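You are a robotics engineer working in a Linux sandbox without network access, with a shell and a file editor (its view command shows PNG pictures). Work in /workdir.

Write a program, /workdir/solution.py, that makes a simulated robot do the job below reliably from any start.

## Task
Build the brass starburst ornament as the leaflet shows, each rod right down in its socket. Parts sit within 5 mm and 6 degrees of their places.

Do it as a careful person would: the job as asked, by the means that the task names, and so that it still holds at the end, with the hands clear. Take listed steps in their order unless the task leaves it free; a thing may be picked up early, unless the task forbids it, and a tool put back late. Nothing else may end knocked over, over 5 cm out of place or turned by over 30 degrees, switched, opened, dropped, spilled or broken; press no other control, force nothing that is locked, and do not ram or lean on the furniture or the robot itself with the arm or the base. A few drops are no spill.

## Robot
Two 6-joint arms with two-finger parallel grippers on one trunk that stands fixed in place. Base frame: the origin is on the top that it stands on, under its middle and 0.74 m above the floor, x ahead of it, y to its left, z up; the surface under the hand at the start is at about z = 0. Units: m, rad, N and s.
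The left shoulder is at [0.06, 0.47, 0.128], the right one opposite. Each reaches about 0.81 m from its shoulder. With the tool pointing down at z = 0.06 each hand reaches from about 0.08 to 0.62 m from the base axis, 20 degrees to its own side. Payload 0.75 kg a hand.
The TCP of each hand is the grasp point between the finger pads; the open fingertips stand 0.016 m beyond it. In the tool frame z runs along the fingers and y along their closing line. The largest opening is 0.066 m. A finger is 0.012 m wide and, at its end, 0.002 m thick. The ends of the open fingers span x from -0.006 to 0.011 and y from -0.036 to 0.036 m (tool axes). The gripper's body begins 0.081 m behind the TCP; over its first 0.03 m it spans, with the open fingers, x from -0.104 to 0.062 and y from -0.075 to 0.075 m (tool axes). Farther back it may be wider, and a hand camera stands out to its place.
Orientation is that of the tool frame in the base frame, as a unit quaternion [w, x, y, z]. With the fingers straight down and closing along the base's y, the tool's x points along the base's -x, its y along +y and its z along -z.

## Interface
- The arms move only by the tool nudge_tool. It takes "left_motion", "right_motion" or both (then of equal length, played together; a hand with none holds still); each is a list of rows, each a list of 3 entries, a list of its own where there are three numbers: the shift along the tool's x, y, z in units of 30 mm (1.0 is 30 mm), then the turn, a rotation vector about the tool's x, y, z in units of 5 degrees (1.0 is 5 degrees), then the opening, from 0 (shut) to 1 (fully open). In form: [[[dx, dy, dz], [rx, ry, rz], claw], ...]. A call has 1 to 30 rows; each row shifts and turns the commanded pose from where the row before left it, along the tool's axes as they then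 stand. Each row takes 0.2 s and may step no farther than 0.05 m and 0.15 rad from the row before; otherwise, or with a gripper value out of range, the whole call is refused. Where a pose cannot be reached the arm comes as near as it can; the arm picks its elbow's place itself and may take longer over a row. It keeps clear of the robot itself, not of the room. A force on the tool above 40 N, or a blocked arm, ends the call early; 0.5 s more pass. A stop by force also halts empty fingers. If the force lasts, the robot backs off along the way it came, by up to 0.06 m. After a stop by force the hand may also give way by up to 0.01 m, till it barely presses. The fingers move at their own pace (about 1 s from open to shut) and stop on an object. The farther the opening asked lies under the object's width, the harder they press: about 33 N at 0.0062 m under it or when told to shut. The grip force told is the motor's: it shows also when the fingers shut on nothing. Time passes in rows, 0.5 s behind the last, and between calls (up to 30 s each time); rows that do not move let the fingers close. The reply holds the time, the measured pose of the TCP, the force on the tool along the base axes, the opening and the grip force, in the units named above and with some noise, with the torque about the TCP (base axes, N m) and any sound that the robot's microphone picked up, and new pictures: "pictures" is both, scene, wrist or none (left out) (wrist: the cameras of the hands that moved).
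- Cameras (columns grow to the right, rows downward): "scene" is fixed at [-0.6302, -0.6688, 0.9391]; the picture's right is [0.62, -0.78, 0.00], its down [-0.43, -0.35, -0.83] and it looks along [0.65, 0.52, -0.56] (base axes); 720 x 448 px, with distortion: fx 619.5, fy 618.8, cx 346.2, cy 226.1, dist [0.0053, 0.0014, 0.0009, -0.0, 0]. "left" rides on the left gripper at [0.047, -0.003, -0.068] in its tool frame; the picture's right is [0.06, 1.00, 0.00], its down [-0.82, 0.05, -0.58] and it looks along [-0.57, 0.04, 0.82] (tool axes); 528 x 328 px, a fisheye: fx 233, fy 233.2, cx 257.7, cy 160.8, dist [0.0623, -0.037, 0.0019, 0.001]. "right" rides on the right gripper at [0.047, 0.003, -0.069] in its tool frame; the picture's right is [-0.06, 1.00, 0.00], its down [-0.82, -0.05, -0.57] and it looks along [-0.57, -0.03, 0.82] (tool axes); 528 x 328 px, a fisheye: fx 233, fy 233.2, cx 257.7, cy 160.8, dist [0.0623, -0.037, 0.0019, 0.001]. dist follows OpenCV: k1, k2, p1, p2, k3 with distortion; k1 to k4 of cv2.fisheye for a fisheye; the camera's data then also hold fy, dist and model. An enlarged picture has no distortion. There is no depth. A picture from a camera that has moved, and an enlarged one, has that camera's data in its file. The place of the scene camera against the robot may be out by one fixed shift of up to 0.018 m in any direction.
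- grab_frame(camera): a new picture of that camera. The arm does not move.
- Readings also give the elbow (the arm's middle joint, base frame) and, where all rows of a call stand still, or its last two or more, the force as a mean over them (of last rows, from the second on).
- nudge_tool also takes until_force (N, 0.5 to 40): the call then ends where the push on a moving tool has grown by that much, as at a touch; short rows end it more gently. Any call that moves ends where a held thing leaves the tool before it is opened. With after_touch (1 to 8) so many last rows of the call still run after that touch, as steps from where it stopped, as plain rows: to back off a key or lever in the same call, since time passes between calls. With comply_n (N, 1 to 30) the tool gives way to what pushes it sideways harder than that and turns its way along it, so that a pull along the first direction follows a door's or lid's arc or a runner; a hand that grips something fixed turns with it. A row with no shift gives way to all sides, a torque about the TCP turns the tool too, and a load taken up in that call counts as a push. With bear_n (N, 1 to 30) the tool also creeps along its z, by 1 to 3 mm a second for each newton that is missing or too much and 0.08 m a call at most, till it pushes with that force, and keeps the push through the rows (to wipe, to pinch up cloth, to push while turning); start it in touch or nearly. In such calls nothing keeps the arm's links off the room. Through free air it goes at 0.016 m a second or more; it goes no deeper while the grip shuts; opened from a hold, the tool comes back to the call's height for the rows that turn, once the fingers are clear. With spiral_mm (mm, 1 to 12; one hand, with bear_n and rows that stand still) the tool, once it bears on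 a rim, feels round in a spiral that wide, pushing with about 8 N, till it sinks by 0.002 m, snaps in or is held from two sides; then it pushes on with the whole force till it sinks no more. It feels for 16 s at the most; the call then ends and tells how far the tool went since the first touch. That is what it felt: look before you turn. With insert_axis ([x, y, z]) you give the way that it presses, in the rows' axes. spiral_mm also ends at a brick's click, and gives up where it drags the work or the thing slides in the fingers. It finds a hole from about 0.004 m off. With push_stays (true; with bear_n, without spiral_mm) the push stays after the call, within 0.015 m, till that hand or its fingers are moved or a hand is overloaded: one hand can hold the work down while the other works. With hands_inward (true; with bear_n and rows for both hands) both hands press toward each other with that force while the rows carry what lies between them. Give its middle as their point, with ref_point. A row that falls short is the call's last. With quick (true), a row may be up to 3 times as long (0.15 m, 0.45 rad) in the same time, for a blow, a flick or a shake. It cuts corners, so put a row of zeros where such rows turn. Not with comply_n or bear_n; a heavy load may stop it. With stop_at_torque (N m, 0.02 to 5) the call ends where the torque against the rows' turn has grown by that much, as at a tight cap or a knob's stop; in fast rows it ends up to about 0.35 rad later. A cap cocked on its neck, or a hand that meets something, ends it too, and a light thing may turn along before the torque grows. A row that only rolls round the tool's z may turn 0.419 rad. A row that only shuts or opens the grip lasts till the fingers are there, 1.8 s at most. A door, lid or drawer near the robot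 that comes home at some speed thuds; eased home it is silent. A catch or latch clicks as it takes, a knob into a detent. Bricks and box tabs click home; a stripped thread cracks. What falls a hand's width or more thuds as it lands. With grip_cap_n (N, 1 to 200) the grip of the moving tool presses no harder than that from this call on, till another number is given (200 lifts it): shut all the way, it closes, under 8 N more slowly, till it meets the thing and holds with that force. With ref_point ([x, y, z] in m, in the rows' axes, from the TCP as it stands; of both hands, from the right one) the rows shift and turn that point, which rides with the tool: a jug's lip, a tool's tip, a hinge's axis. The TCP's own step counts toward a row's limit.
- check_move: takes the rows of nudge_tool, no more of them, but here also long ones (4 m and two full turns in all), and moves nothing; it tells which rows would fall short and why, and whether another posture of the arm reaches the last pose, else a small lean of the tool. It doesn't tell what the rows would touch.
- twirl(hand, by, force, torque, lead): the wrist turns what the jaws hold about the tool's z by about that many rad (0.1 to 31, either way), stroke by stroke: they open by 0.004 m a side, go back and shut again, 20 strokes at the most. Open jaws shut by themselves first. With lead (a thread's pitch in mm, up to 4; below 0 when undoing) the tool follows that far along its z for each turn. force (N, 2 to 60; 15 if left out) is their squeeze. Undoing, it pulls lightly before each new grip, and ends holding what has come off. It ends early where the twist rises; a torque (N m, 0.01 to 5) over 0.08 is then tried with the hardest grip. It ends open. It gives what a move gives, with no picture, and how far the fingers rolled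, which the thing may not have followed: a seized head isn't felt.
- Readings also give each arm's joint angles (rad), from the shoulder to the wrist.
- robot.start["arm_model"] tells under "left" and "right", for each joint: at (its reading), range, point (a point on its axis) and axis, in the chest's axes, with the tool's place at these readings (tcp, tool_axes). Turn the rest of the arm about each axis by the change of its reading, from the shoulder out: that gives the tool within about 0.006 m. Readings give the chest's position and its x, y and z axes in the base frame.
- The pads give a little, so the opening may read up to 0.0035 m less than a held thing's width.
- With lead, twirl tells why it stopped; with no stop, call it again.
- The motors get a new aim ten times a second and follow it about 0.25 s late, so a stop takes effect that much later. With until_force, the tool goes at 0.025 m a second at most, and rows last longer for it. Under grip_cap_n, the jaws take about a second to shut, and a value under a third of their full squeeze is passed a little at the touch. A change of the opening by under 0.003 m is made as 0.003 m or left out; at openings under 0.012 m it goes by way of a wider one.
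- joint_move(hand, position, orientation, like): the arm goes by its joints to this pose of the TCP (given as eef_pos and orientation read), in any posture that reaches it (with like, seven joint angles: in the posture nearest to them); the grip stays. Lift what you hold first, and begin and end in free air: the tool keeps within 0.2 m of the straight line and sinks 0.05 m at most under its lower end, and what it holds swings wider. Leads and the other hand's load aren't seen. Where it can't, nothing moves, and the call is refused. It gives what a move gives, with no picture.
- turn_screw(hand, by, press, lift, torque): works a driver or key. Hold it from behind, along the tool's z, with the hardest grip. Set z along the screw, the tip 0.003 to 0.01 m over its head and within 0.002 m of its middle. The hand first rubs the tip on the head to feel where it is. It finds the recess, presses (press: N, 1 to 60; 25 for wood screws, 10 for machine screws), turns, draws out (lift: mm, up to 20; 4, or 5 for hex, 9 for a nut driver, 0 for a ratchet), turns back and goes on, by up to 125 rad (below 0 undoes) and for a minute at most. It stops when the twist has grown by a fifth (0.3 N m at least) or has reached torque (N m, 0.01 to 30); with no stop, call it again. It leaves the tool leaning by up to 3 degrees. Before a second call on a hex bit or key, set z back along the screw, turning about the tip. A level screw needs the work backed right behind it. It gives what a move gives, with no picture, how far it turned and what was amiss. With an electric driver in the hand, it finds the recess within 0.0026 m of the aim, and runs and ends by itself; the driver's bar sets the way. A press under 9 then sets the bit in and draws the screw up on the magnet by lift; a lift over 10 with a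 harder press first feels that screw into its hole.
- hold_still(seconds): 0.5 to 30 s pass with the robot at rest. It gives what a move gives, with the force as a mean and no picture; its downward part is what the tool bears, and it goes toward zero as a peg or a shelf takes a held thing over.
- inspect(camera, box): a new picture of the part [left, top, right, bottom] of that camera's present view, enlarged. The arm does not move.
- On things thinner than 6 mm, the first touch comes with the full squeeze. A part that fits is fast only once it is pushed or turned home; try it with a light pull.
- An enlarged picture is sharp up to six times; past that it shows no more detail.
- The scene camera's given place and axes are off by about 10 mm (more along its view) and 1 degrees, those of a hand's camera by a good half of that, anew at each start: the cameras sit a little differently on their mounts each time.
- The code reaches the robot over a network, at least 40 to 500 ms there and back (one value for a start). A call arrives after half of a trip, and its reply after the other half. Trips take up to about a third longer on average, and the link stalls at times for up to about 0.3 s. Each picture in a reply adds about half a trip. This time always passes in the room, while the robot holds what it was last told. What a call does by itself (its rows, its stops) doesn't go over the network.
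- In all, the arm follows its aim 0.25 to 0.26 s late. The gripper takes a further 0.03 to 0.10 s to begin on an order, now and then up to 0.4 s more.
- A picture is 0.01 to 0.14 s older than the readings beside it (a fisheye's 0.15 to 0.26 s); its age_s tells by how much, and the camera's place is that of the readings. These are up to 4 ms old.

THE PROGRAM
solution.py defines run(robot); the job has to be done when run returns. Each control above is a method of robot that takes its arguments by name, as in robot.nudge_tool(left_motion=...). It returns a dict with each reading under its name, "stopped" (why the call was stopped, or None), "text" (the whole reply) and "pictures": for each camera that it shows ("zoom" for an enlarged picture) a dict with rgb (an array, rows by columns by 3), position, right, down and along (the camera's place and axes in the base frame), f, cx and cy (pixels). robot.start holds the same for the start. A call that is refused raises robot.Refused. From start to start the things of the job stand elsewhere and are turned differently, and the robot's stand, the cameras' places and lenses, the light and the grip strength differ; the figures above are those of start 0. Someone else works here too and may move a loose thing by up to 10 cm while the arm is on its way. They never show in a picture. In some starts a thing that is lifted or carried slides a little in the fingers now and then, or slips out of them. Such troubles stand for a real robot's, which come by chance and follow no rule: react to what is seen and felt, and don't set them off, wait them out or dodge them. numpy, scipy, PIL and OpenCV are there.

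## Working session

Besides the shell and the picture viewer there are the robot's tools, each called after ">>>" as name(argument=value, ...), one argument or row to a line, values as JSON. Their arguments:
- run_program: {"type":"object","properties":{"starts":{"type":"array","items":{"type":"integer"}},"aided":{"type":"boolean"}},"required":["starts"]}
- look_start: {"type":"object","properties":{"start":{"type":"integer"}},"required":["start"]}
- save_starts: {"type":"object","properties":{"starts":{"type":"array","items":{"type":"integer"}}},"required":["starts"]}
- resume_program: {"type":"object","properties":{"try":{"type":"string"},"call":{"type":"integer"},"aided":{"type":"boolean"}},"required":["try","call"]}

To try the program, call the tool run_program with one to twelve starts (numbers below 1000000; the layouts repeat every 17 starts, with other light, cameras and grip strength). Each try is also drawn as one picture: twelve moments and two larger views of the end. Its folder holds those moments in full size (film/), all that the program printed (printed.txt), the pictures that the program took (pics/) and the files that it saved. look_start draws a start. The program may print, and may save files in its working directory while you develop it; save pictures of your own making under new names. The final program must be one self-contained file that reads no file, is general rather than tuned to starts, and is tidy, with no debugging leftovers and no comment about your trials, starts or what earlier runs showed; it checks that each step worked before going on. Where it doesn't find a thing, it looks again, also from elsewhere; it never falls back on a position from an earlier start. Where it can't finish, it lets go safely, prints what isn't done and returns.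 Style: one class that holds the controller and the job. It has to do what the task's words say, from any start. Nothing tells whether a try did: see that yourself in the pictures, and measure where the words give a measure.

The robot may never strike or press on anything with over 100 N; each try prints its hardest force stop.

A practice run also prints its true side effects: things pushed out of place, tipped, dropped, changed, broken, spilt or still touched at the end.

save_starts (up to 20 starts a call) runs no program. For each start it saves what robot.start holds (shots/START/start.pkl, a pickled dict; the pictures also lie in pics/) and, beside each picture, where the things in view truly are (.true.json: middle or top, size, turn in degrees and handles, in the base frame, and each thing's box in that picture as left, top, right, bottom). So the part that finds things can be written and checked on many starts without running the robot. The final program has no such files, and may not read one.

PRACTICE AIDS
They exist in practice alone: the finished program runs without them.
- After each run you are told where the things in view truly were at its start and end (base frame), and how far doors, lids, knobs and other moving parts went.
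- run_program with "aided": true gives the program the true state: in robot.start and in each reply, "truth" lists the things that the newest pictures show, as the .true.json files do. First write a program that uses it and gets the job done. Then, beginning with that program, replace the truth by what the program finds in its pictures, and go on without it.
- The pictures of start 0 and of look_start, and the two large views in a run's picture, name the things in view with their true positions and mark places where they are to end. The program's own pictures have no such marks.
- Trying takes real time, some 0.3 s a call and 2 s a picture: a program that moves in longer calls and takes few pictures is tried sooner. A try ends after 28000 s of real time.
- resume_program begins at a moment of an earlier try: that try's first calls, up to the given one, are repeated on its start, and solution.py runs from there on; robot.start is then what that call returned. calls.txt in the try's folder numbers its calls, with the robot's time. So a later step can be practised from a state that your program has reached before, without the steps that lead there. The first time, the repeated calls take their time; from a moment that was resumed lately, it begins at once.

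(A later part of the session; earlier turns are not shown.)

>>> run_program(
  starts=[401,402,403,404,405,406,407,408,409],
)

```text
start 401: the program ran to its end; ended at 1362 s after 1215 calls; force stops 0; side effects: none; picture: runs/035_start401/film.png
truly, at the start (base frame, m): starburst stand middle [0.257, 0.084, 0.076], turned 76.0 degrees; long gold-tipped rod middle [0.396, 0.367, 0.083], turned -88.0 degrees; black-tipped rod middle [0.334, 0.421, 0.071], turned -88.0 degrees; black-tipped rod middle [0.338, 0.309, 0.071], turned -88.0 degrees; black-tipped rod middle [0.4, 0.255, 0.071], turned -88.0 degrees; black-tipped rod middle [0.32, -0.29, 0.071], turned -102.0 degrees; black-tipped rod middle [0.39, -0.248, 0.071], turned -102.0 degrees; black-tipped rod middle [0.367, -0.357, 0.071], turned -102.0 degrees; short white-tipped rod middle [0.336, 0.365, 0.058], turned -88.0 degrees; short white-tipped rod middle [0.394, 0.423, 0.058], turned -88.0 degrees; short white-tipped rod middle [0.398, 0.311, 0.058], turned -88.0 degrees; short white-tipped rod middle [0.332, -0.235, 0.058], turned -102.0 degrees; short white-tipped rod middle [0.297, -0.4, 0.058], turned -102.0 degrees; short white-tipped rod middle [0.379, -0.302, 0.058], turned -102.0 degrees; oak rod block middle [0.367, 0.338, 0.02], turned -88.0 degrees; oak rod block middle [0.344, -0.324, 0.02], turned -102.0 degrees
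truly, at the end (base frame, m): starburst stand middle [0.257, 0.084, 0.076], turned 76.0 degrees; long gold-tipped rod middle [0.259, 0.083, 0.204], turned -132.0 degrees; black-tipped rod middle [0.267, 0.123, 0.182], turned -127.0 degrees; black-tipped rod middle [0.295, 0.095, 0.182], turned -66.0 degrees; black-tipped rod middle [0.228, 0.112, 0.182], turned -46.0 degrees; black-tipped rod middle [0.218, 0.074, 0.182], turned -97.0 degrees; black-tipped rod middle [0.247, 0.045, 0.182], turned -50.0 degrees; black-tipped rod middle [0.285, 0.056, 0.182], turned -98.0 degrees; short white-tipped rod middle [0.24, 0.142, 0.149], turned 133.0 degrees; short white-tipped rod middle [0.298, 0.127, 0.149], turned -82.0 degrees; short white-tipped rod middle [0.199, 0.099, 0.149], turned -159.0 degrees; short white-tipped rod middle [0.314, 0.07, 0.149], turned 67.0 degrees; short white-tipped rod middle [0.215, 0.042, 0.149], turned 97.0 degrees; short white-tipped rod middle [0.273, 0.027, 0.149], turned -123.0 degrees; oak rod block middle [0.344, -0.324, 0.02], turned -102.0 degrees; oak rod block middle [0.367, 0.338, 0.02], turned -88.0 degrees
Done: all 13 rods are set.

start 402: the program ran to its end; ended at 876 s after 942 calls; force stops 0; side effects: none; picture: runs/035_start402/film.png
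truly, at the start (base frame, m): starburst stand middle [0.131, 0.044, 0.076], turned 4.0 degrees; long gold-tipped rod middle [0.241, 0.355, 0.083], turned -98.0 degrees; black-tipped rod middle [0.19, 0.419, 0.071], turned -98.0 degrees; black-tipped rod middle [0.174, 0.308, 0.071], turned -98.0 degrees; black-tipped rod middle [0.225, 0.244, 0.071], turned -98.0 degrees; black-tipped rod middle [0.168, -0.3, 0.071], turned -66.0 degrees; black-tipped rod middle [0.2, -0.224, 0.071], turned -66.0 degrees; black-tipped rod middle [0.246, -0.326, 0.071], turned -66.0 degrees; short white-tipped rod middle [0.182, 0.363, 0.058], turned -98.0 degrees; short white-tipped rod middle [0.249, 0.41, 0.058], turned -98.0 degrees; short white-tipped rod middle [0.233, 0.299, 0.058], turned -98.0 degrees; short white-tipped rod middle [0.145, -0.249, 0.058], turned -66.0 degrees; short white-tipped rod middle [0.215, -0.402, 0.058], turned -66.0 degrees; starburst leaflet middle [0.434, 0.367, 0.133], turned -88.0 degrees; oak rod block middle [0.208, 0.331, 0.02], turned -98.0 degrees; oak rod block middle [0.207, -0.313, 0.02], turned -66.0 degrees
truly, at the end (base frame, m): starburst stand middle [0.131, 0.044, 0.076], turned 4.0 degrees; long gold-tipped rod middle [0.133, 0.044, 0.204], turned -3.0 degrees; black-tipped rod middle [0.149, 0.08, 0.182], turned -39.0 degrees; black-tipped rod middle [0.171, 0.047, 0.182], turned -8.0 degrees; black-tipped rod middle [0.108, 0.077, 0.182], turned -126.0 degrees; black-tipped rod middle [0.154, 0.011, 0.182], turned -57.0 degrees; black-tipped rod middle [0.114, 0.008, 0.182], turned -33.0 degrees; black-tipped rod middle [0.091, 0.041, 0.182], turned -33.0 degrees; short white-tipped rod middle [0.127, 0.104, 0.149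], turned 161.0 degrees; short white-tipped rod middle [0.181, 0.077, 0.149], turned -34.0 degrees; short white-tipped rod middle [0.077, 0.07, 0.149], turned -79.0 degrees; short white-tipped rod middle [0.135, -0.015, 0.149], turned -122.0 degrees; short white-tipped rod middle [0.082, 0.011, 0.149], turned -58.0 degrees; short white-tipped rod middle [0.185, 0.018, 0.149], turned -72.0 degrees; starburst leaflet middle [0.434, 0.367, 0.133], turned -88.0 degrees; oak rod block middle [0.208, 0.331, 0.02], turned -98.0 degrees
Done: all 13 rods are set.

start 403: the program ran to its end; ended at 1123 s after 1023 calls; force stops 0; side effects: none; picture: runs/035_start403/film.png
truly, at the start (base frame, m): starburst stand middle [0.279, 0.096, 0.076], turned -98.0 degrees; long gold-tipped rod middle [0.317, 0.355, 0.083], turned -96.0 degrees; black-tipped rod middle [0.263, 0.417, 0.071], turned -96.0 degrees; black-tipped rod middle [0.251, 0.306, 0.071], turned -96.0 degrees; black-tipped rod middle [0.305, 0.243, 0.071], turned -96.0 degrees; black-tipped rod middle [0.29, -0.278, 0.071], turned -96.0 degrees; black-tipped rod middle [0.355, -0.228, 0.071], turned -96.0 degrees; black-tipped rod middle [0.344, -0.339, 0.071], turned -96.0 degrees; short white-tipped rod middle [0.257, 0.361, 0.058], turned -96.0 degrees; short white-tipped rod middle [0.323, 0.41, 0.058], turned -96.0 degrees; short white-tipped rod middle [0.311, 0.299, 0.058], turned -96.0 degrees; short white-tipped rod middle [0.296, -0.222, 0.058], turned -96.0 degrees; short white-tipped rod middle [0.278, -0.389, 0.058], turned -96.0 degrees; short white-tipped rod middle [0.349, -0.284, 0.058], turned -96.0 degrees; oak rod block middle [0.284, 0.33, 0.02], turned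 -96.0 degrees; starburst leaflet middle [0.55, 0.387, 0.133], turned -82.0 degrees
truly, at the end (base frame, m): starburst stand middle [0.279, 0.096, 0.076], turned -98.0 degrees; long gold-tipped rod middle [0.282, 0.096, 0.204], turned -106.0 degrees; black-tipped rod middle [0.285, 0.136, 0.182], turned -159.0 degrees; black-tipped rod middle [0.317, 0.111, 0.182], turned 114.0 degrees; black-tipped rod middle [0.247, 0.121, 0.182], turned 167.0 degrees; black-tipped rod middle [0.273, 0.057, 0.182], turned -59.0 degrees; black-tipped rod middle [0.242, 0.081, 0.182], turned -79.0 degrees; black-tipped rod middle [0.311, 0.071, 0.182], turned -121.0 degrees; short white-tipped rod middle [0.257, 0.151, 0.149], turned -163.0 degrees; short white-tipped rod middle [0.316, 0.143, 0.149], turned -81.0 degrees; short white-tipped rod middle [0.221, 0.105, 0.149], turned -159.0 degrees; short white-tipped rod middle [0.338, 0.088, 0.149], turned 72.0 degrees; short white-tipped rod middle [0.243, 0.049, 0.149], turned -25.0 degrees; short white-tipped rod middle [0.302, 0.041, 0.149], turned -113.0 degrees; oak rod block middle [0.284, 0.33, 0.02], turned -96.0 degrees; oak rod block middle [0.317, -0.308, 0.02], turned -96.0 degrees
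Done: all 13 rods are set.

start 404: the program ran to its end; ended at 1138 s after 922 calls; force stops 0; side effects: none; picture: runs/035_start404/film.png
truly, at the start (base frame, m): starburst stand middle [0.284, 0.097, 0.076], turned -133.0 degrees; long gold-tipped rod middle [0.332, 0.356, 0.083], turned -113.0 degrees; black-tipped rod middle [0.299, 0.431, 0.071], turned -113.0 degrees; black-tipped rod middle [0.255, 0.328, 0.071], turned -113.0 degrees; black-tipped rod middle [0.288, 0.253, 0.071], turned -113.0 degrees; black-tipped rod middle [0.28, -0.314, 0.071], turned -73.0 degrees; black-tipped rod middle [0.321, -0.244, 0.071], turned -73.0 degrees; black-tipped rod middle [0.353, -0.351, 0.071], turned -73.0 degrees; short white-tipped rod middle [0.277, 0.379, 0.058], turned -113.0 degrees; short white-tipped rod middle [0.354, 0.407, 0.058], turned -113.0 degrees; short white-tipped rod middle [0.31, 0.304, 0.058], turned -113.0 degrees; short white-tipped rod middle [0.264, -0.261, 0.058], turned -73.0 degrees; short white-tipped rod middle [0.312, -0.422, 0.058], turned -73.0 degrees; short white-tipped rod middle [0.337, -0.297, 0.058], turned -73.0 degrees; oak rod block middle [0.293, 0.342, 0.02], turned -113.0 degrees; oak rod block middle [0.317, -0.333, 0.02], turned -73.0 degrees
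truly, at the end (base frame, m): starburst stand middle [0.284, 0.097, 0.076], turned -133.0 degrees; long gold-tipped rod middle [0.285, 0.096, 0.204], turned -141.0 degrees; black-tipped rod middle [0.311, 0.126, 0.182], turned -147.0 degrees; black-tipped rod middle [0.245, 0.106, 0.182], turned 99.0 degrees; black-tipped rod middle [0.272, 0.135, 0.182], turned -176.0 degrees; black-tipped rod middle [0.296, 0.059, 0.182], turned -44.0 degrees; black-tipped rod middle [0.257, 0.067, 0.182], turned -50.0 degrees; black-tipped rod middle [0.323, 0.088, 0.182], turned -81.0 degrees; short white-tipped rod middle [0.341, 0.114, 0.149], turned -50.0 degrees; short white-tipped rod middle [0.298, 0.155, 0.149], turned -91.0 degrees; short white-tipped rod middle [0.24, 0.137, 0.149], turned -137.0 degrees; short white-tipped rod middle [0.327, 0.056, 0.149], turned -112.0 degrees; short white-tipped rod middle [0.227, 0.079, 0.149], turned -36.0 degrees; short white-tipped rod middle [0.27, 0.039, 0.149], turned -83.0 degrees; oak rod block middle [0.293, 0.342, 0.02], turned -113.0 degrees; oak rod block middle [0.316, -0.333, 0.02], turned -73.0 degrees
Done: all 13 rods are set.

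start 405: the program ran to its end; ended at 917 s after 1096 calls; force stops 0; side effects: none; picture: runs/035_start405/film.png
truly, at the start (base frame, m): starburst stand middle [0.268, -0.011, 0.076], turned -111.0 degrees; long gold-tipped rod middle [0.323, 0.36, 0.083], turned -95.0 degrees; black-tipped rod middle [0.269, 0.422, 0.071], turned -95.0 degrees; black-tipped rod middle [0.258, 0.31, 0.071], turned -95.0 degrees; black-tipped rod middle [0.313, 0.249, 0.071], turned -95.0 degrees; black-tipped rod middle [0.284, -0.285, 0.071], turned -86.0 degrees; black-tipped rod middle [0.34, -0.225, 0.071], turned -86.0 degrees; black-tipped rod middle [0.347, -0.337, 0.071], turned -86.0 degrees; short white-tipped rod middle [0.264, 0.366, 0.058], turned -95.0 degrees; short white-tipped rod middle [0.328, 0.416, 0.058], turned -95.0 degrees; short white-tipped rod middle [0.318, 0.305, 0.058], turned -95.0 degrees; short white-tipped rod middle [0.28, -0.229, 0.058], turned -86.0 degrees; short white-tipped rod middle [0.291, -0.397, 0.058], turned -86.0 degrees; short white-tipped rod middle [0.343, -0.281, 0.058], turned -86.0 degrees; oak rod block middle [0.291, 0.335, 0.02], turned -95.0 degrees; oak rod block middle [0.316, -0.311, 0.02], turned -86.0 degrees
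truly, at the end (base frame, m): starburst stand middle [0.268, -0.011, 0.076], turned -111.0 degrees; long gold-tipped rod middle [0.269, -0.013, 0.204], turned 93.0 degrees; black-tipped rod middle [0.283, 0.026, 0.182], turned -73.0 degrees; black-tipped rod middle [0.307, -0.004, 0.182], turned 94.0 degrees; black-tipped rod middle [0.243, 0.02, 0.182], turned -170.0 degrees; black-tipped rod middle [0.228, -0.017, 0.182], turned -87.0 degrees; black-tipped rod middle [0.254, -0.048, 0.182], turned -58.0 degrees; black-tipped rod middle [0.292, -0.042, 0.182], turned -137.0 degrees; short white-tipped rod middle [0.259, 0.048, 0.149], turned 31.0 degrees; short white-tipped rod middle [0.315, 0.026, 0.149], turned -126.0 degrees; short white-tipped rod middle [0.213, 0.011, 0.149], turned -148.0 degrees; short white-tipped rod middle [0.277, -0.07, 0.149], turned -133.0 degrees; short white-tipped rod middle [0.323, -0.032, 0.149], turned -97.0 degrees; short white-tipped rod middle [0.221, -0.048, 0.149], turned 40.0 degrees; oak rod block middle [0.291, 0.335, 0.02], turned -95.0 degrees; oak rod block middle [0.316, -0.311, 0.02], turned -86.0 degrees
Done: all 13 rods are set.

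start 406: the program ran to its end; ended at 1105 s after 1001 calls; force stops 0; side effects: none; picture: runs/035_start406/film.png
truly, at the start (base frame, m): starburst stand middle [0.302, 0.04, 0.076], turned 140.0 degrees; long gold-tipped rod middle [0.385, 0.321, 0.083], turned -91.0 degrees; black-tipped rod middle [0.326, 0.378, 0.071], turned -91.0 degrees; black-tipped rod middle [0.323, 0.266, 0.071], turned -91.0 degrees; black-tipped rod middle [0.382, 0.209, 0.071], turned -91.0 degrees; black-tipped rod middle [0.336, -0.348, 0.071], turned -96.0 degrees; black-tipped rod middle [0.401, -0.298, 0.071], turned -96.0 degrees; black-tipped rod middle [0.389, -0.41, 0.071], turned -96.0 degrees; short white-tipped rod middle [0.325, 0.322, 0.058], turned -91.0 degrees; short white-tipped rod middle [0.386, 0.377, 0.058], turned -91.0 degrees; short white-tipped rod middle [0.383, 0.265, 0.058], turned -91.0 degrees; short white-tipped rod middle [0.342, -0.292, 0.058], turned -96.0 degrees; short white-tipped rod middle [0.324, -0.459, 0.058], turned -96.0 degrees; short white-tipped rod middle [0.395, -0.354, 0.058], turned -96.0 degrees; oak rod block middle [0.354, 0.294, 0.02], turned -91.0 degrees; starburst leaflet middle [0.592, 0.321, 0.133], turned -79.0 degrees
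truly, at the end (base frame, m): starburst stand middle [0.302, 0.04, 0.076], turned 140.0 degrees; long gold-tipped rod middle [0.302, 0.041, 0.204], turned -116.0 degrees; black-tipped rod middle [0.308, 0.08, 0.182], turned -109.0 degrees; black-tipped rod middle [0.271, 0.066, 0.182], turned -160.0 degrees; black-tipped rod middle [0.34, 0.053, 0.182], turned -64.0 degrees; black-tipped rod middle [0.264, 0.026, 0.182], turned -77.0 degrees; black-tipped rod middle [0.294, 0.001, 0.182], turned -89.0 degrees; black-tipped rod middle [0.333, 0.015, 0.182], turned -79.0 degrees; short white-tipped rod middle [0.243, 0.05, 0.149], turned -157.0 degrees; short white-tipped rod middle [0.282, 0.096, 0.149], turned -106.0 degrees; short white-tipped rod middle [0.34, 0.086, 0.149], turned -77.0 degrees; short white-tipped rod middle [0.36, 0.03, 0.149], turned -65.0 degrees; short white-tipped rod middle [0.322, -0.016, 0.149], turned -71.0 degrees; short white-tipped rod middle [0.264, -0.006, 0.149], turned -27.0 degrees; oak rod block middle [0.354, 0.294, 0.02], turned -91.0 degrees; oak rod block middle [0.363, -0.379, 0.02], turned -96.0 degrees
Done: all 13 rods are set.

start 407: the program ran to its end; ended at 1015 s after 978 calls; force stops 0; side effects: none; picture: runs/035_start407/film.png
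truly, at the start (base frame, m): starburst stand middle [0.295, 0.102, 0.076], turned 170.0 degrees; long gold-tipped rod middle [0.331, 0.364, 0.083], turned -82.0 degrees; black-tipped rod middle [0.264, 0.411, 0.071], turned -82.0 degrees; black-tipped rod middle [0.279, 0.3, 0.071], turned -82.0 degrees; black-tipped rod middle [0.346, 0.253, 0.071], turned -82.0 degrees; black-tipped rod middle [0.237, -0.286, 0.071], turned -93.0 degrees; black-tipped rod middle [0.3, -0.233, 0.071], turned -93.0 degrees; black-tipped rod middle [0.294, -0.345, 0.071], turned -93.0 degrees; short white-tipped rod middle [0.272, 0.356, 0.058], turned -82.0 degrees; short white-tipped rod middle [0.324, 0.419, 0.058], turned -82.0 degrees; short white-tipped rod middle [0.339, 0.308, 0.058], turned -82.0 degrees; short white-tipped rod middle [0.24, -0.23, 0.058], turned -93.0 degrees; short white-tipped rod middle [0.231, -0.398, 0.058], turned -93.0 degrees; short white-tipped rod middle [0.297, -0.289, 0.058], turned -93.0 degrees; starburst leaflet middle [0.543, 0.406, 0.133], turned -89.0 degrees; oak rod block middle [0.305, 0.332, 0.02], turned -82.0 degrees
truly, at the end (base frame, m): starburst stand middle [0.295, 0.102, 0.076], turned 170.0 degrees; long gold-tipped rod middle [0.298, 0.102, 0.204], turned -92.0 degrees; black-tipped rod middle [0.256, 0.109, 0.182], turned -128.0 degrees; black-tipped rod middle [0.281, 0.14, 0.182], turned -114.0 degrees; black-tipped rod middle [0.321, 0.133, 0.182], turned -140.0 degrees; black-tipped rod middle [0.309, 0.065, 0.182], turned -77.0 degrees; black-tipped rod middle [0.269, 0.072, 0.182], turned -65.0 degrees; black-tipped rod middle [0.335, 0.096, 0.182], turned -109.0 degrees; short white-tipped rod middle [0.351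, 0.123, 0.149], turned 2.0 degrees; short white-tipped rod middle [0.306, 0.161, 0.149], turned -49.0 degrees; short white-tipped rod middle [0.25, 0.141, 0.149], turned -165.0 degrees; short white-tipped rod middle [0.284, 0.044, 0.149], turned -138.0 degrees; short white-tipped rod middle [0.34, 0.064, 0.149], turned -138.0 degrees; short white-tipped rod middle [0.239, 0.083, 0.149], turned -48.0 degrees; oak rod block middle [0.265, -0.315, 0.02], turned -93.0 degrees; oak rod block middle [0.305, 0.332, 0.02], turned -82.0 degrees
Done: all 13 rods are set.

start 408: the program ran to its end; ended at 1071 s after 1002 calls; force stops 0; side effects: none; picture: runs/035_start408/film.png
truly, at the start (base frame, m): starburst stand middle [0.221, 0.103, 0.076], turned -165.0 degrees; long gold-tipped rod middle [0.328, 0.365, 0.083], turned -107.0 degrees; black-tipped rod middle [0.287, 0.436, 0.071], turned -107.0 degrees; black-tipped rod middle [0.254, 0.329, 0.071], turned -107.0 degrees; black-tipped rod middle [0.295, 0.258, 0.071], turned -107.0 degrees; black-tipped rod middle [0.28, -0.298, 0.071], turned -90.0 degrees; black-tipped rod middle [0.34, -0.241, 0.071], turned -90.0 degrees; black-tipped rod middle [0.34, -0.353, 0.071], turned -90.0 degrees; short white-tipped rod middle [0.27, 0.383, 0.058], turned -107.0 degrees; short white-tipped rod middle [0.344, 0.419, 0.058], turned -107.0 degrees; short white-tipped rod middle [0.311, 0.312, 0.058], turned -107.0 degrees; short white-tipped rod middle [0.28, -0.242, 0.058], turned -90.0 degrees; short white-tipped rod middle [0.281, -0.41, 0.058], turned -90.0 degrees; short white-tipped rod middle [0.34, -0.297, 0.058], turned -90.0 degrees; oak rod block middle [0.291, 0.347, 0.02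], turned -107.0 degrees; oak rod block middle [0.31, -0.325, 0.02], turned -90.0 degrees
truly, at the end (base frame, m): starburst stand middle [0.221, 0.103, 0.076], turned -165.0 degrees; long gold-tipped rod middle [0.222, 0.103, 0.204], turned -153.0 degrees; black-tipped rod middle [0.232, 0.142, 0.182], turned 168.0 degrees; black-tipped rod middle [0.193, 0.132, 0.182], turned -163.0 degrees; black-tipped rod middle [0.26, 0.113, 0.182], turned 175.0 degrees; black-tipped rod middle [0.21, 0.065, 0.182], turned -60.0 degrees; black-tipped rod middle [0.183, 0.093, 0.182], turned -83.0 degrees; black-tipped rod middle [0.249, 0.075, 0.182], turned -65.0 degrees; short white-tipped rod middle [0.164, 0.119, 0.149], turned 91.0 degrees; short white-tipped rod middle [0.264, 0.145, 0.149], turned -104.0 degrees; short white-tipped rod middle [0.206, 0.161, 0.149], turned 105.0 degrees; short white-tipped rod middle [0.279, 0.087, 0.149], turned 77.0 degrees; short white-tipped rod middle [0.237, 0.046, 0.149], turned -88.0 degrees; short white-tipped rod middle [0.179, 0.061, 0.149], turned -32.0 degrees; oak rod block middle [0.291, 0.347, 0.02], turned -107.0 degrees; oak rod block middle [0.31, -0.325, 0.02], turned -90.0 degrees
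Done: all 13 rods are set.

start 409: the program ran to its end; ended at 900 s after 963 calls; force stops 0; side effects: none; picture: runs/035_start409/film.png
truly, at the start (base frame, m): starburst stand middle [0.227, 0.057, 0.076], turned -147.0 degrees; long gold-tipped rod middle [0.394, 0.351, 0.083], turned -99.0 degrees; black-tipped rod middle [0.343, 0.415, 0.071], turned -99.0 degrees; black-tipped rod middle [0.326, 0.305, 0.071], turned -99.0 degrees; black-tipped rod middle [0.377, 0.24, 0.071], turned -99.0 degrees; black-tipped rod middle [0.314, -0.282, 0.071], turned -105.0 degrees; black-tipped rod middle [0.387, -0.243, 0.071], turned -105.0 degrees; black-tipped rod middle [0.357, -0.351, 0.071], turned -105.0 degrees; short white-tipped rod middle [0.335, 0.36, 0.058], turned -99.0 degrees; short white-tipped rod middle [0.402, 0.406, 0.058], turned -99.0 degrees; short white-tipped rod middle [0.385, 0.296, 0.058], turned -99.0 degrees; short white-tipped rod middle [0.329, -0.228, 0.058], turned -105.0 degrees; short white-tipped rod middle [0.285, -0.39, 0.058], turned -105.0 degrees; short white-tipped rod middle [0.372, -0.297, 0.058], turned -105.0 degrees; oak rod block middle [0.36, 0.328, 0.02], turned -99.0 degrees; oak rod block middle [0.336, -0.316, 0.02], turned -105.0 degrees
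truly, at the end (base frame, m): starburst stand middle [0.227, 0.057, 0.076], turned -147.0 degrees; long gold-tipped rod middle [0.229, 0.057, 0.204], turned -140.0 degrees; black-tipped rod middle [0.261, 0.079, 0.182], turned -163.0 degrees; black-tipped rod middle [0.225, 0.097, 0.182], turned -104.0 degrees; black-tipped rod middle [0.192, 0.075, 0.182], turned -117.0 degrees; black-tipped rod middle [0.193, 0.036, 0.182], turned -77.0 degrees; black-tipped rod middle [0.229, 0.017, 0.182], turned -78.0 degrees; black-tipped rod middle [0.263, 0.039, 0.182], turned -92.0 degrees; short white-tipped rod middle [0.195, 0.107, 0.149], turned -147.0 degrees; short white-tipped rod middle [0.255, 0.11, 0.149], turned -78.0 degrees; short white-tipped rod middle [0.287, 0.06, 0.149], turned -59.0 degrees; short white-tipped rod middle [0.26, 0.007, 0.149], turned -126.0 degrees; short white-tipped rod middle [0.168, 0.054, 0.149], turned 29.0 degrees; short white-tipped rod middle [0.2, 0.004, 0.149], turned -23.0 degrees; oak rod block middle [0.336, -0.316, 0.02], turned -105.0 degrees; oak rod block middle [0.36, 0.328, 0.02], turned -99.0 degrees
Done: all 13 rods are set.
```

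>>> run_program(
  starts=[410,411,412,413,414,415,416,417],
)

```text
start 410: the program ran to its end; ended at 994 s after 904 calls; force stops 0; side effects: none; picture: runs/036_start410/film.png
truly, at the start (base frame, m): starburst stand middle [0.173, 0.061, 0.076], turned -97.0 degrees; long gold-tipped rod middle [0.267, 0.359, 0.083], turned -85.0 degrees; black-tipped rod middle [0.202, 0.409, 0.071], turned -85.0 degrees; black-tipped rod middle [0.213, 0.298, 0.071], turned -85.0 degrees; black-tipped rod middle [0.278, 0.248, 0.071], turned -85.0 degrees; black-tipped rod middle [0.23, -0.314, 0.071], turned -102.0 degrees; black-tipped rod middle [0.3, -0.272, 0.071], turned -102.0 degrees; black-tipped rod middle [0.277, -0.382, 0.071], turned -102.0 degrees; short white-tipped rod middle [0.207, 0.354, 0.058], turned -85.0 degrees; short white-tipped rod middle [0.262, 0.415, 0.058], turned -85.0 degrees; short white-tipped rod middle [0.273, 0.304, 0.058], turned -85.0 degrees; short white-tipped rod middle [0.241, -0.26, 0.058], turned -102.0 degrees; short white-tipped rod middle [0.206, -0.424, 0.058], turned -102.0 degrees; short white-tipped rod middle [0.288, -0.327, 0.058], turned -102.0 degrees; starburst leaflet middle [0.476, 0.362, 0.133], turned -101.0 degrees; oak rod block middle [0.24, 0.329, 0.02], turned -85.0 degrees
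truly, at the end (base frame, m): starburst stand middle [0.173, 0.061, 0.076], turned -97.0 degrees; long gold-tipped rod middle [0.175, 0.06, 0.204], turned -1.0 degrees; black-tipped rod middle [0.209, 0.078, 0.182], turned 50.0 degrees; black-tipped rod middle [0.14, 0.085, 0.182], turned 130.0 degrees; black-tipped rod middle [0.178, 0.101, 0.182], turned -87.0 degrees; black-tipped rod middle [0.169, 0.021, 0.182], turned -71.0 degrees; black-tipped rod middle [0.205, 0.037, 0.182], turned -59.0 degrees; black-tipped rod middle [0.136, 0.045, 0.182], turned -77.0 degrees; short white-tipped rod middle [0.149, 0.116, 0.149], turned -160.0 degrees; short white-tipped rod middle [0.113, 0.068, 0.149], turned -20.0 degrees; short white-tipped rod middle [0.209, 0.109, 0.149], turned -51.0 degrees; short white-tipped rod middle [0.197, 0.007, 0.149], turned -141.0 degrees; short white-tipped rod middle [0.232, 0.055, 0.149], turned -154.0 degrees; short white-tipped rod middle [0.138, 0.013, 0.149], turned -23.0 degrees; oak rod block middle [0.24, 0.329, 0.02], turned -85.0 degrees; oak rod block middle [0.253, -0.348, 0.02], turned -102.0 degrees
Done: all 13 rods are set.

start 411: the program ran to its end; ended at 1003 s after 1008 calls; force stops 0; side effects: none; picture: runs/036_start411/film.png
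truly, at the start (base frame, m): starburst stand middle [0.266, -0.022, 0.076], turned -132.0 degrees; long gold-tipped rod middle [0.32, 0.359, 0.083], turned -81.0 degrees; black-tipped rod middle [0.252, 0.404, 0.071], turned -81.0 degrees; black-tipped rod middle [0.27, 0.294, 0.071], turned -81.0 degrees; black-tipped rod middle [0.338, 0.248, 0.071], turned -81.0 degrees; black-tipped rod middle [0.274, -0.291, 0.071], turned -84.0 degrees; black-tipped rod middle [0.327, -0.229, 0.071], turned -84.0 degrees; black-tipped rod middle [0.34, -0.34, 0.071], turned -84.0 degrees; short white-tipped rod middle [0.261, 0.349, 0.058], turned -81.0 degrees; short white-tipped rod middle [0.311, 0.414, 0.058], turned -81.0 degrees; short white-tipped rod middle [0.329, 0.303, 0.058], turned -81.0 degrees; short white-tipped rod middle [0.268, -0.235, 0.058], turned -84.0 degrees; short white-tipped rod middle [0.286, -0.402, 0.058], turned -84.0 degrees; short white-tipped rod middle [0.334, -0.284, 0.058], turned -84.0 degrees; oak rod block middle [0.307, -0.316, 0.02], turned -84.0 degrees; oak rod block middle [0.295, 0.326, 0.02], turned -81.0 degrees
truly, at the end (base frame, m): starburst stand middle [0.266, -0.022, 0.076], turned -132.0 degrees; long gold-tipped rod middle [0.264, -0.022, 0.204], turned 86.0 degrees; black-tipped rod middle [0.293, 0.008, 0.182], turned -75.0 degrees; black-tipped rod middle [0.227, -0.014, 0.182], turned -77.0 degrees; black-tipped rod middle [0.254, 0.016, 0.182], turned -104.0 degrees; black-tipped rod middle [0.278, -0.06, 0.182], turned -61.0 degrees; black-tipped rod middle [0.239, -0.052, 0.182], turned -66.0 degrees; black-tipped rod middle [0.306, -0.03, 0.182], turned -82.0 degrees; short white-tipped rod middle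 [0.323, -0.004, 0.149], turned -49.0 degrees; short white-tipped rod middle [0.222, 0.018, 0.149], turned -164.0 degrees; short white-tipped rod middle [0.279, 0.036, 0.149], turned -50.0 degrees; short white-tipped rod middle [0.21, -0.041, 0.149], turned -37.0 degrees; short white-tipped rod middle [0.254, -0.08, 0.149], turned -76.0 degrees; short white-tipped rod middle [0.311, -0.062, 0.149], turned -95.0 degrees; oak rod block middle [0.294, 0.326, 0.02], turned -81.0 degrees; oak rod block middle [0.307, -0.316, 0.02], turned -84.0 degrees
Done: all 13 rods are set.

start 412: the program ran to its end; ended at 953 s after 900 calls; force stops 0; side effects: none; picture: runs/036_start412/film.png
truly, at the start (base frame, m): starburst stand middle [0.28, 0.086, 0.076], turned 131.0 degrees; long gold-tipped rod middle [0.334, 0.368, 0.083], turned -81.0 degrees; black-tipped rod middle [0.266, 0.414, 0.071], turned -81.0 degrees; black-tipped rod middle [0.283, 0.303, 0.071], turned -81.0 degrees; black-tipped rod middle [0.351, 0.257, 0.071], turned -81.0 degrees; black-tipped rod middle [0.286, -0.304, 0.071], turned -103.0 degrees; black-tipped rod middle [0.357, -0.263, 0.071], turned -103.0 degrees; black-tipped rod middle [0.332, -0.372, 0.071], turned -103.0 degrees; short white-tipped rod middle [0.275, 0.359, 0.058], turned -81.0 degrees; short white-tipped rod middle [0.325, 0.423, 0.058], turned -81.0 degrees; short white-tipped rod middle [0.343, 0.313, 0.058], turned -81.0 degrees; short white-tipped rod middle [0.298, -0.25, 0.058], turned -103.0 degrees; short white-tipped rod middle [0.261, -0.413, 0.058], turned -103.0 degrees; short white-tipped rod middle [0.344, -0.317, 0.058], turned -103.0 degrees; oak rod block middle [0.309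, 0.336, 0.02], turned -81.0 degrees; oak rod block middle [0.309, -0.338, 0.02], turned -103.0 degrees
truly, at the end (base frame, m): starburst stand middle [0.28, 0.086, 0.076], turned 131.0 degrees; long gold-tipped rod middle [0.283, 0.086, 0.204], turned -115.0 degrees; black-tipped rod middle [0.32, 0.093, 0.182], turned -41.0 degrees; black-tipped rod middle [0.293, 0.124, 0.182], turned -125.0 degrees; black-tipped rod middle [0.254, 0.116, 0.182], turned -75.0 degrees; black-tipped rod middle [0.241, 0.077, 0.182], turned -89.0 degrees; black-tipped rod middle [0.268, 0.048, 0.182], turned -59.0 degrees; black-tipped rod middle [0.307, 0.056, 0.182], turned -88.0 degrees; short white-tipped rod middle [0.268, 0.144, 0.149], turned -47.0 degrees; short white-tipped rod middle [0.325, 0.125, 0.149], turned -86.0 degrees; short white-tipped rod middle [0.224, 0.104, 0.149], turned 133.0 degrees; short white-tipped rod middle [0.337, 0.067, 0.149], turned 69.0 degrees; short white-tipped rod middle [0.292, 0.027, 0.149], turned -96.0 degrees; short white-tipped rod middle [0.236, 0.046, 0.149], turned -72.0 degrees; oak rod block middle [0.309, 0.336, 0.02], turned -81.0 degrees; oak rod block middle [0.309, -0.338, 0.02], turned -103.0 degrees
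Done: all 13 rods are set.

start 413: the program ran to its end; ended at 995 s after 1023 calls; force stops 0; side effects: none; picture: runs/036_start413/film.png
truly, at the start (base frame, m): starburst stand middle [0.267, -0.055, 0.076], turned 58.0 degrees; long gold-tipped rod middle [0.369, 0.312, 0.083], turned -95.0 degrees; black-tipped rod middle [0.315, 0.373, 0.071], turned -95.0 degrees; black-tipped rod middle [0.304, 0.262, 0.071], turned -95.0 degrees; black-tipped rod middle [0.359, 0.2, 0.071], turned -95.0 degrees; black-tipped rod middle [0.286, -0.364, 0.071], turned -90.0 degrees; black-tipped rod middle [0.346, -0.308, 0.071], turned -90.0 degrees; black-tipped rod middle [0.347, -0.42, 0.071], turned -90.0 degrees; short white-tipped rod middle [0.309, 0.318, 0.058], turned -95.0 degrees; short white-tipped rod middle [0.374, 0.368, 0.058], turned -95.0 degrees; short white-tipped rod middle [0.364, 0.256, 0.058], turned -95.0 degrees; short white-tipped rod middle [0.286, -0.308, 0.058], turned -90.0 degrees; short white-tipped rod middle [0.287, -0.476, 0.058], turned -90.0 degrees; short white-tipped rod middle [0.346, -0.364, 0.058], turned -90.0 degrees; oak rod block middle [0.316, -0.392, 0.02], turned -90.0 degrees; oak rod block middle [0.337, 0.287, 0.02], turned -95.0 degrees
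truly, at the end (base frame, m): starburst stand middle [0.267, -0.055, 0.076], turned 58.0 degrees; long gold-tipped rod middle [0.266, -0.058, 0.204], turned -148.0 degrees; black-tipped rod middle [0.288, -0.021, 0.182], turned -127.0 degrees; black-tipped rod middle [0.227, -0.055, 0.182], turned -98.0 degrees; black-tipped rod middle [0.248, -0.02, 0.182], turned -103.0 degrees; black-tipped rod middle [0.286, -0.091, 0.182], turned -147.0 degrees; black-tipped rod middle [0.246, -0.089, 0.182], turned -57.0 degrees; black-tipped rod middle [0.307, -0.057, 0.182], turned -112.0 degrees; short white-tipped rod middle [0.269, 0.004, 0.149], turned -115.0 degrees; short white-tipped rod middle [0.32, -0.027, 0.149], turned -76.0 degrees; short white-tipped rod middle [0.217, -0.024, 0.149], turned -156.0 degrees; short white-tipped rod middle [0.215, -0.083, 0.149], turned -11.0 degrees; short white-tipped rod middle [0.318, -0.086, 0.149], turned -52.0 degrees; short white-tipped rod middle [0.266, -0.115, 0.149], turned -101.0 degrees; oak rod block middle [0.337, 0.287, 0.02], turned -95.0 degrees; oak rod block middle [0.316, -0.392, 0.02], turned -90.0 degrees
Done: all 13 rods are set.

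start 414: the program ran to its end; ended at 880 s after 1013 calls; force stops 0; side effects: none; picture: runs/036_start414/film.png
truly, at the start (base frame, m): starburst stand middle [0.274, 0.08, 0.076], turned -159.0 degrees; long gold-tipped rod middle [0.323, 0.373, 0.083], turned -85.0 degrees; black-tipped rod middle [0.259, 0.425, 0.071], turned -85.0 degrees; black-tipped rod middle [0.267, 0.313, 0.071], turned -85.0 degrees; black-tipped rod middle [0.332, 0.262, 0.071], turned -85.0 degrees; black-tipped rod middle [0.252, -0.308, 0.071], turned -81.0 degrees; black-tipped rod middle [0.303, -0.243, 0.071], turned -81.0 degrees; black-tipped rod middle [0.321, -0.354, 0.071], turned -81.0 degrees; short white-tipped rod middle [0.263, 0.369, 0.058], turned -85.0 degrees; short white-tipped rod middle [0.318, 0.429, 0.058], turned -85.0 degrees; short white-tipped rod middle [0.327, 0.318, 0.058], turned -85.0 degrees; short white-tipped rod middle [0.243, -0.253, 0.058], turned -81.0 degrees; short white-tipped rod middle [0.271, -0.419, 0.058], turned -81.0 degrees; short white-tipped rod middle [0.312, -0.299, 0.058], turned -81.0 degrees; oak rod block middle [0.295, 0.343, 0.02], turned -85.0 degrees; oak rod block middle [0.287, -0.331, 0.02], turned -81.0 degrees
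truly, at the end (base frame, m): starburst stand middle [0.274, 0.08, 0.076], turned -159.0 degrees; long gold-tipped rod middle [0.276, 0.078, 0.204], turned -110.0 degrees; black-tipped rod middle [0.242, 0.105, 0.182], turned -113.0 degrees; black-tipped rod middle [0.311, 0.095, 0.182], turned -166.0 degrees; black-tipped rod middle [0.28, 0.12, 0.182], turned -81.0 degrees; black-tipped rod middle [0.267, 0.041, 0.182], turned -4.0 degrees; black-tipped rod middle [0.236, 0.065, 0.182], turned -102.0 degrees; black-tipped rod middle [0.305, 0.056, 0.182], turned -81.0 degrees; short white-tipped rod middle [0.253, 0.136, 0.149], turned -157.0 degrees; short white-tipped rod middle [0.312, 0.126, 0.149], turned -77.0 degrees; short white-tipped rod middle [0.215, 0.089, 0.149], turned 161.0 degrees; short white-tipped rod middle [0.333, 0.071, 0.149], turned 78.0 degrees; short white-tipped rod middle [0.295, 0.025, 0.149], turned -70.0 degrees; short white-tipped rod middle [0.236, 0.034, 0.149], turned -14.0 degrees; oak rod block middle [0.287, -0.331, 0.02], turned -81.0 degrees; oak rod block middle [0.295, 0.343, 0.02], turned -85.0 degrees
Done: all 13 rods are set.

start 415: the program ran to its end; ended at 1336 s after 1094 calls; force stops 0; side effects: none; picture: runs/036_start415/film.png
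truly, at the start (base frame, m): starburst stand middle [0.163, -0.003, 0.076], turned -44.0 degrees; long gold-tipped rod middle [0.348, 0.365, 0.083], turned -93.0 degrees; black-tipped rod middle [0.291, 0.424, 0.071], turned -93.0 degrees; black-tipped rod middle [0.285, 0.312, 0.071], turned -93.0 degrees; black-tipped rod middle [0.342, 0.253, 0.071], turned -93.0 degrees; black-tipped rod middle [0.248, -0.278, 0.071], turned -91.0 degrees; black-tipped rod middle [0.309, -0.223, 0.071], turned -91.0 degrees; black-tipped rod middle [0.308, -0.335, 0.071], turned -91.0 degrees; short white-tipped rod middle [0.288, 0.368, 0.058], turned -93.0 degrees; short white-tipped rod middle [0.351, 0.42, 0.058], turned -93.0 degrees; short white-tipped rod middle [0.345, 0.309, 0.058], turned -93.0 degrees; short white-tipped rod middle [0.249, -0.222, 0.058], turned -91.0 degrees; short white-tipped rod middle [0.247, -0.39, 0.058], turned -91.0 degrees; short white-tipped rod middle [0.308, -0.279, 0.058], turned -91.0 degrees; oak rod block middle [0.316, 0.338, 0.02], turned -93.0 degrees; oak rod block middle [0.278, -0.306, 0.02], turned -91.0 degrees
truly, at the end (base frame, m): starburst stand middle [0.163, -0.003, 0.076], turned -44.0 degrees; long gold-tipped rod middle [0.164, -0.003, 0.204], turned -121.0 degrees; black-tipped rod middle [0.202, 0.008, 0.182], turned -123.0 degrees; black-tipped rod middle [0.134, 0.025, 0.182], turned -128.0 degrees; black-tipped rod middle [0.173, 0.036, 0.182], turned -95.0 degrees; black-tipped rod middle [0.153, -0.042, 0.182], turned -84.0 degrees; black-tipped rod middle [0.192, -0.031, 0.182], turned -131.0 degrees; black-tipped rod middle [0.124, -0.015, 0.182], turned -80.0 degrees; short white-tipped rod middle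 [0.105, 0.011, 0.149], turned 145.0 degrees; short white-tipped rod middle [0.204, 0.039, 0.149], turned -65.0 degrees; short white-tipped rod middle [0.146, 0.054, 0.149], turned 54.0 degrees; short white-tipped rod middle [0.18, -0.06, 0.149], turned -149.0 degrees; short white-tipped rod middle [0.221, -0.017, 0.149], turned -75.0 degrees; short white-tipped rod middle [0.121, -0.046, 0.149], turned 98.0 degrees; oak rod block middle [0.278, -0.306, 0.02], turned -91.0 degrees; oak rod block middle [0.316, 0.338, 0.02], turned -93.0 degrees
Setback: stopped in row 8 (right hand): the held thing left the tool; the commanded pose is now the measured one
Done: all 13 rods are set.

start 416: the program ran to its end; ended at 959 s after 1066 calls; force stops 0; side effects: none; picture: runs/036_start416/film.png
truly, at the start (base frame, m): starburst stand middle [0.22, 0.094, 0.076], turned -132.0 degrees; long gold-tipped rod middle [0.303, 0.346, 0.083], turned -88.0 degrees; black-tipped rod middle [0.241, 0.4, 0.071], turned -88.0 degrees; black-tipped rod middle [0.244, 0.288, 0.071], turned -88.0 degrees; black-tipped rod middle [0.306, 0.234, 0.071], turned -88.0 degrees; black-tipped rod middle [0.22, -0.295, 0.071], turned -97.0 degrees; black-tipped rod middle [0.287, -0.247, 0.071], turned -97.0 degrees; black-tipped rod middle [0.273, -0.358, 0.071], turned -97.0 degrees; short white-tipped rod middle [0.243, 0.344, 0.058], turned -88.0 degrees; short white-tipped rod middle [0.301, 0.402, 0.058], turned -88.0 degrees; short white-tipped rod middle [0.304, 0.29, 0.058], turned -88.0 degrees; short white-tipped rod middle [0.227, -0.239, 0.058], turned -97.0 degrees; short white-tipped rod middle [0.206, -0.406, 0.058], turned -97.0 degrees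; short white-tipped rod middle [0.28, -0.302, 0.058], turned -97.0 degrees; oak rod block middle [0.274, 0.317, 0.02], turned -88.0 degrees; starburst leaflet middle [0.47, 0.394, 0.133], turned -93.0 degrees
truly, at the end (base frame, m): starburst stand middle [0.22, 0.094, 0.076], turned -132.0 degrees; long gold-tipped rod middle [0.222, 0.095, 0.204], turned -70.0 degrees; black-tipped rod middle [0.208, 0.132, 0.182], turned 160.0 degrees; black-tipped rod middle [0.181, 0.102, 0.182], turned 97.0 degrees; black-tipped rod middle [0.247, 0.124, 0.182], turned -150.0 degrees; black-tipped rod middle [0.194, 0.064, 0.182], turned -55.0 degrees; black-tipped rod middle [0.233, 0.056, 0.182], turned -160.0 degrees; black-tipped rod middle [0.26, 0.086, 0.182], turned -74.0 degrees; short white-tipped rod middle [0.176, 0.133, 0.149], turned 174.0 degrees; short white-tipped rod middle [0.277, 0.113, 0.149], turned -76.0 degrees; short white-tipped rod middle [0.233, 0.152, 0.149], turned -53.0 degrees; short white-tipped rod middle [0.208, 0.036, 0.149], turned -125.0 degrees; short white-tipped rod middle [0.164, 0.075, 0.149], turned -97.0 degrees; short white-tipped rod middle [0.265, 0.055, 0.149], turned -95.0 degrees; oak rod block middle [0.246, -0.326, 0.02], turned -97.0 degrees; oak rod block middle [0.274, 0.317, 0.02], turned -88.0 degrees
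Done: all 13 rods are set.

start 417: the program ran to its end; ended at 901 s after 928 calls; force stops 0; side effects: none; picture: runs/036_start417/film.png
truly, at the start (base frame, m): starburst stand middle [0.199, 0.012, 0.076], turned 110.0 degrees; long gold-tipped rod middle [0.349, 0.365, 0.083], turned -88.0 degrees; black-tipped rod middle [0.286, 0.418, 0.071], turned -88.0 degrees; black-tipped rod middle [0.291, 0.306, 0.071], turned -88.0 degrees; black-tipped rod middle [0.353, 0.253, 0.071], turned -88.0 degrees; black-tipped rod middle [0.258, -0.297, 0.071], turned -103.0 degrees; black-tipped rod middle [0.329, -0.256, 0.071], turned -103.0 degrees; black-tipped rod middle [0.304, -0.365, 0.071], turned -103.0 degrees; short white-tipped rod middle [0.289, 0.362, 0.058], turned -88.0 degrees; short white-tipped rod middle [0.346, 0.421, 0.058], turned -88.0 degrees; short white-tipped rod middle [0.351, 0.309, 0.058], turned -88.0 degrees; short white-tipped rod middle [0.27, -0.243, 0.058], turned -103.0 degrees; short white-tipped rod middle [0.234, -0.407, 0.058], turned -103.0 degrees; short white-tipped rod middle [0.317, -0.31, 0.058], turned -103.0 degrees; oak rod block middle [0.32, 0.336, 0.02], turned -88.0 degrees; starburst leaflet middle [0.529, 0.374, 0.133], turned -100.0 degrees
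truly, at the end (base frame, m): starburst stand middle [0.199, 0.012, 0.076], turned 110.0 degrees; long gold-tipped rod middle [0.199, 0.011, 0.204], turned -129.0 degrees; black-tipped rod middle [0.225, 0.043, 0.182], turned -149.0 degrees; black-tipped rod middle [0.159, 0.019, 0.182], turned -167.0 degrees; black-tipped rod middle [0.185, 0.05, 0.182], turned -120.0 degrees; black-tipped rod middle [0.172, -0.018, 0.182], turned -61.0 degrees; black-tipped rod middle [0.238, 0.006, 0.182], turned -133.0 degrees; black-tipped rod middle [0.212, -0.026, 0.182], turned -99.0 degrees; short white-tipped rod middle [0.254, 0.033, 0.149], turned -56.0 degrees; short white-tipped rod middle [0.153, 0.051, 0.149], turned -166.0 degrees; short white-tipped rod middle [0.209, 0.071, 0.149], turned -54.0 degrees; short white-tipped rod middle [0.244, -0.026, 0.149], turned -113.0 degrees; short white-tipped rod middle [0.143, -0.008, 0.149], turned 19.0 degrees; short white-tipped rod middle [0.188, -0.046, 0.149], turned -63.0 degrees; oak rod block middle [0.281, -0.331, 0.02], turned -103.0 degrees; oak rod block middle [0.32, 0.336, 0.02], turned -88.0 degrees
Done: all 13 rods are set.
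```

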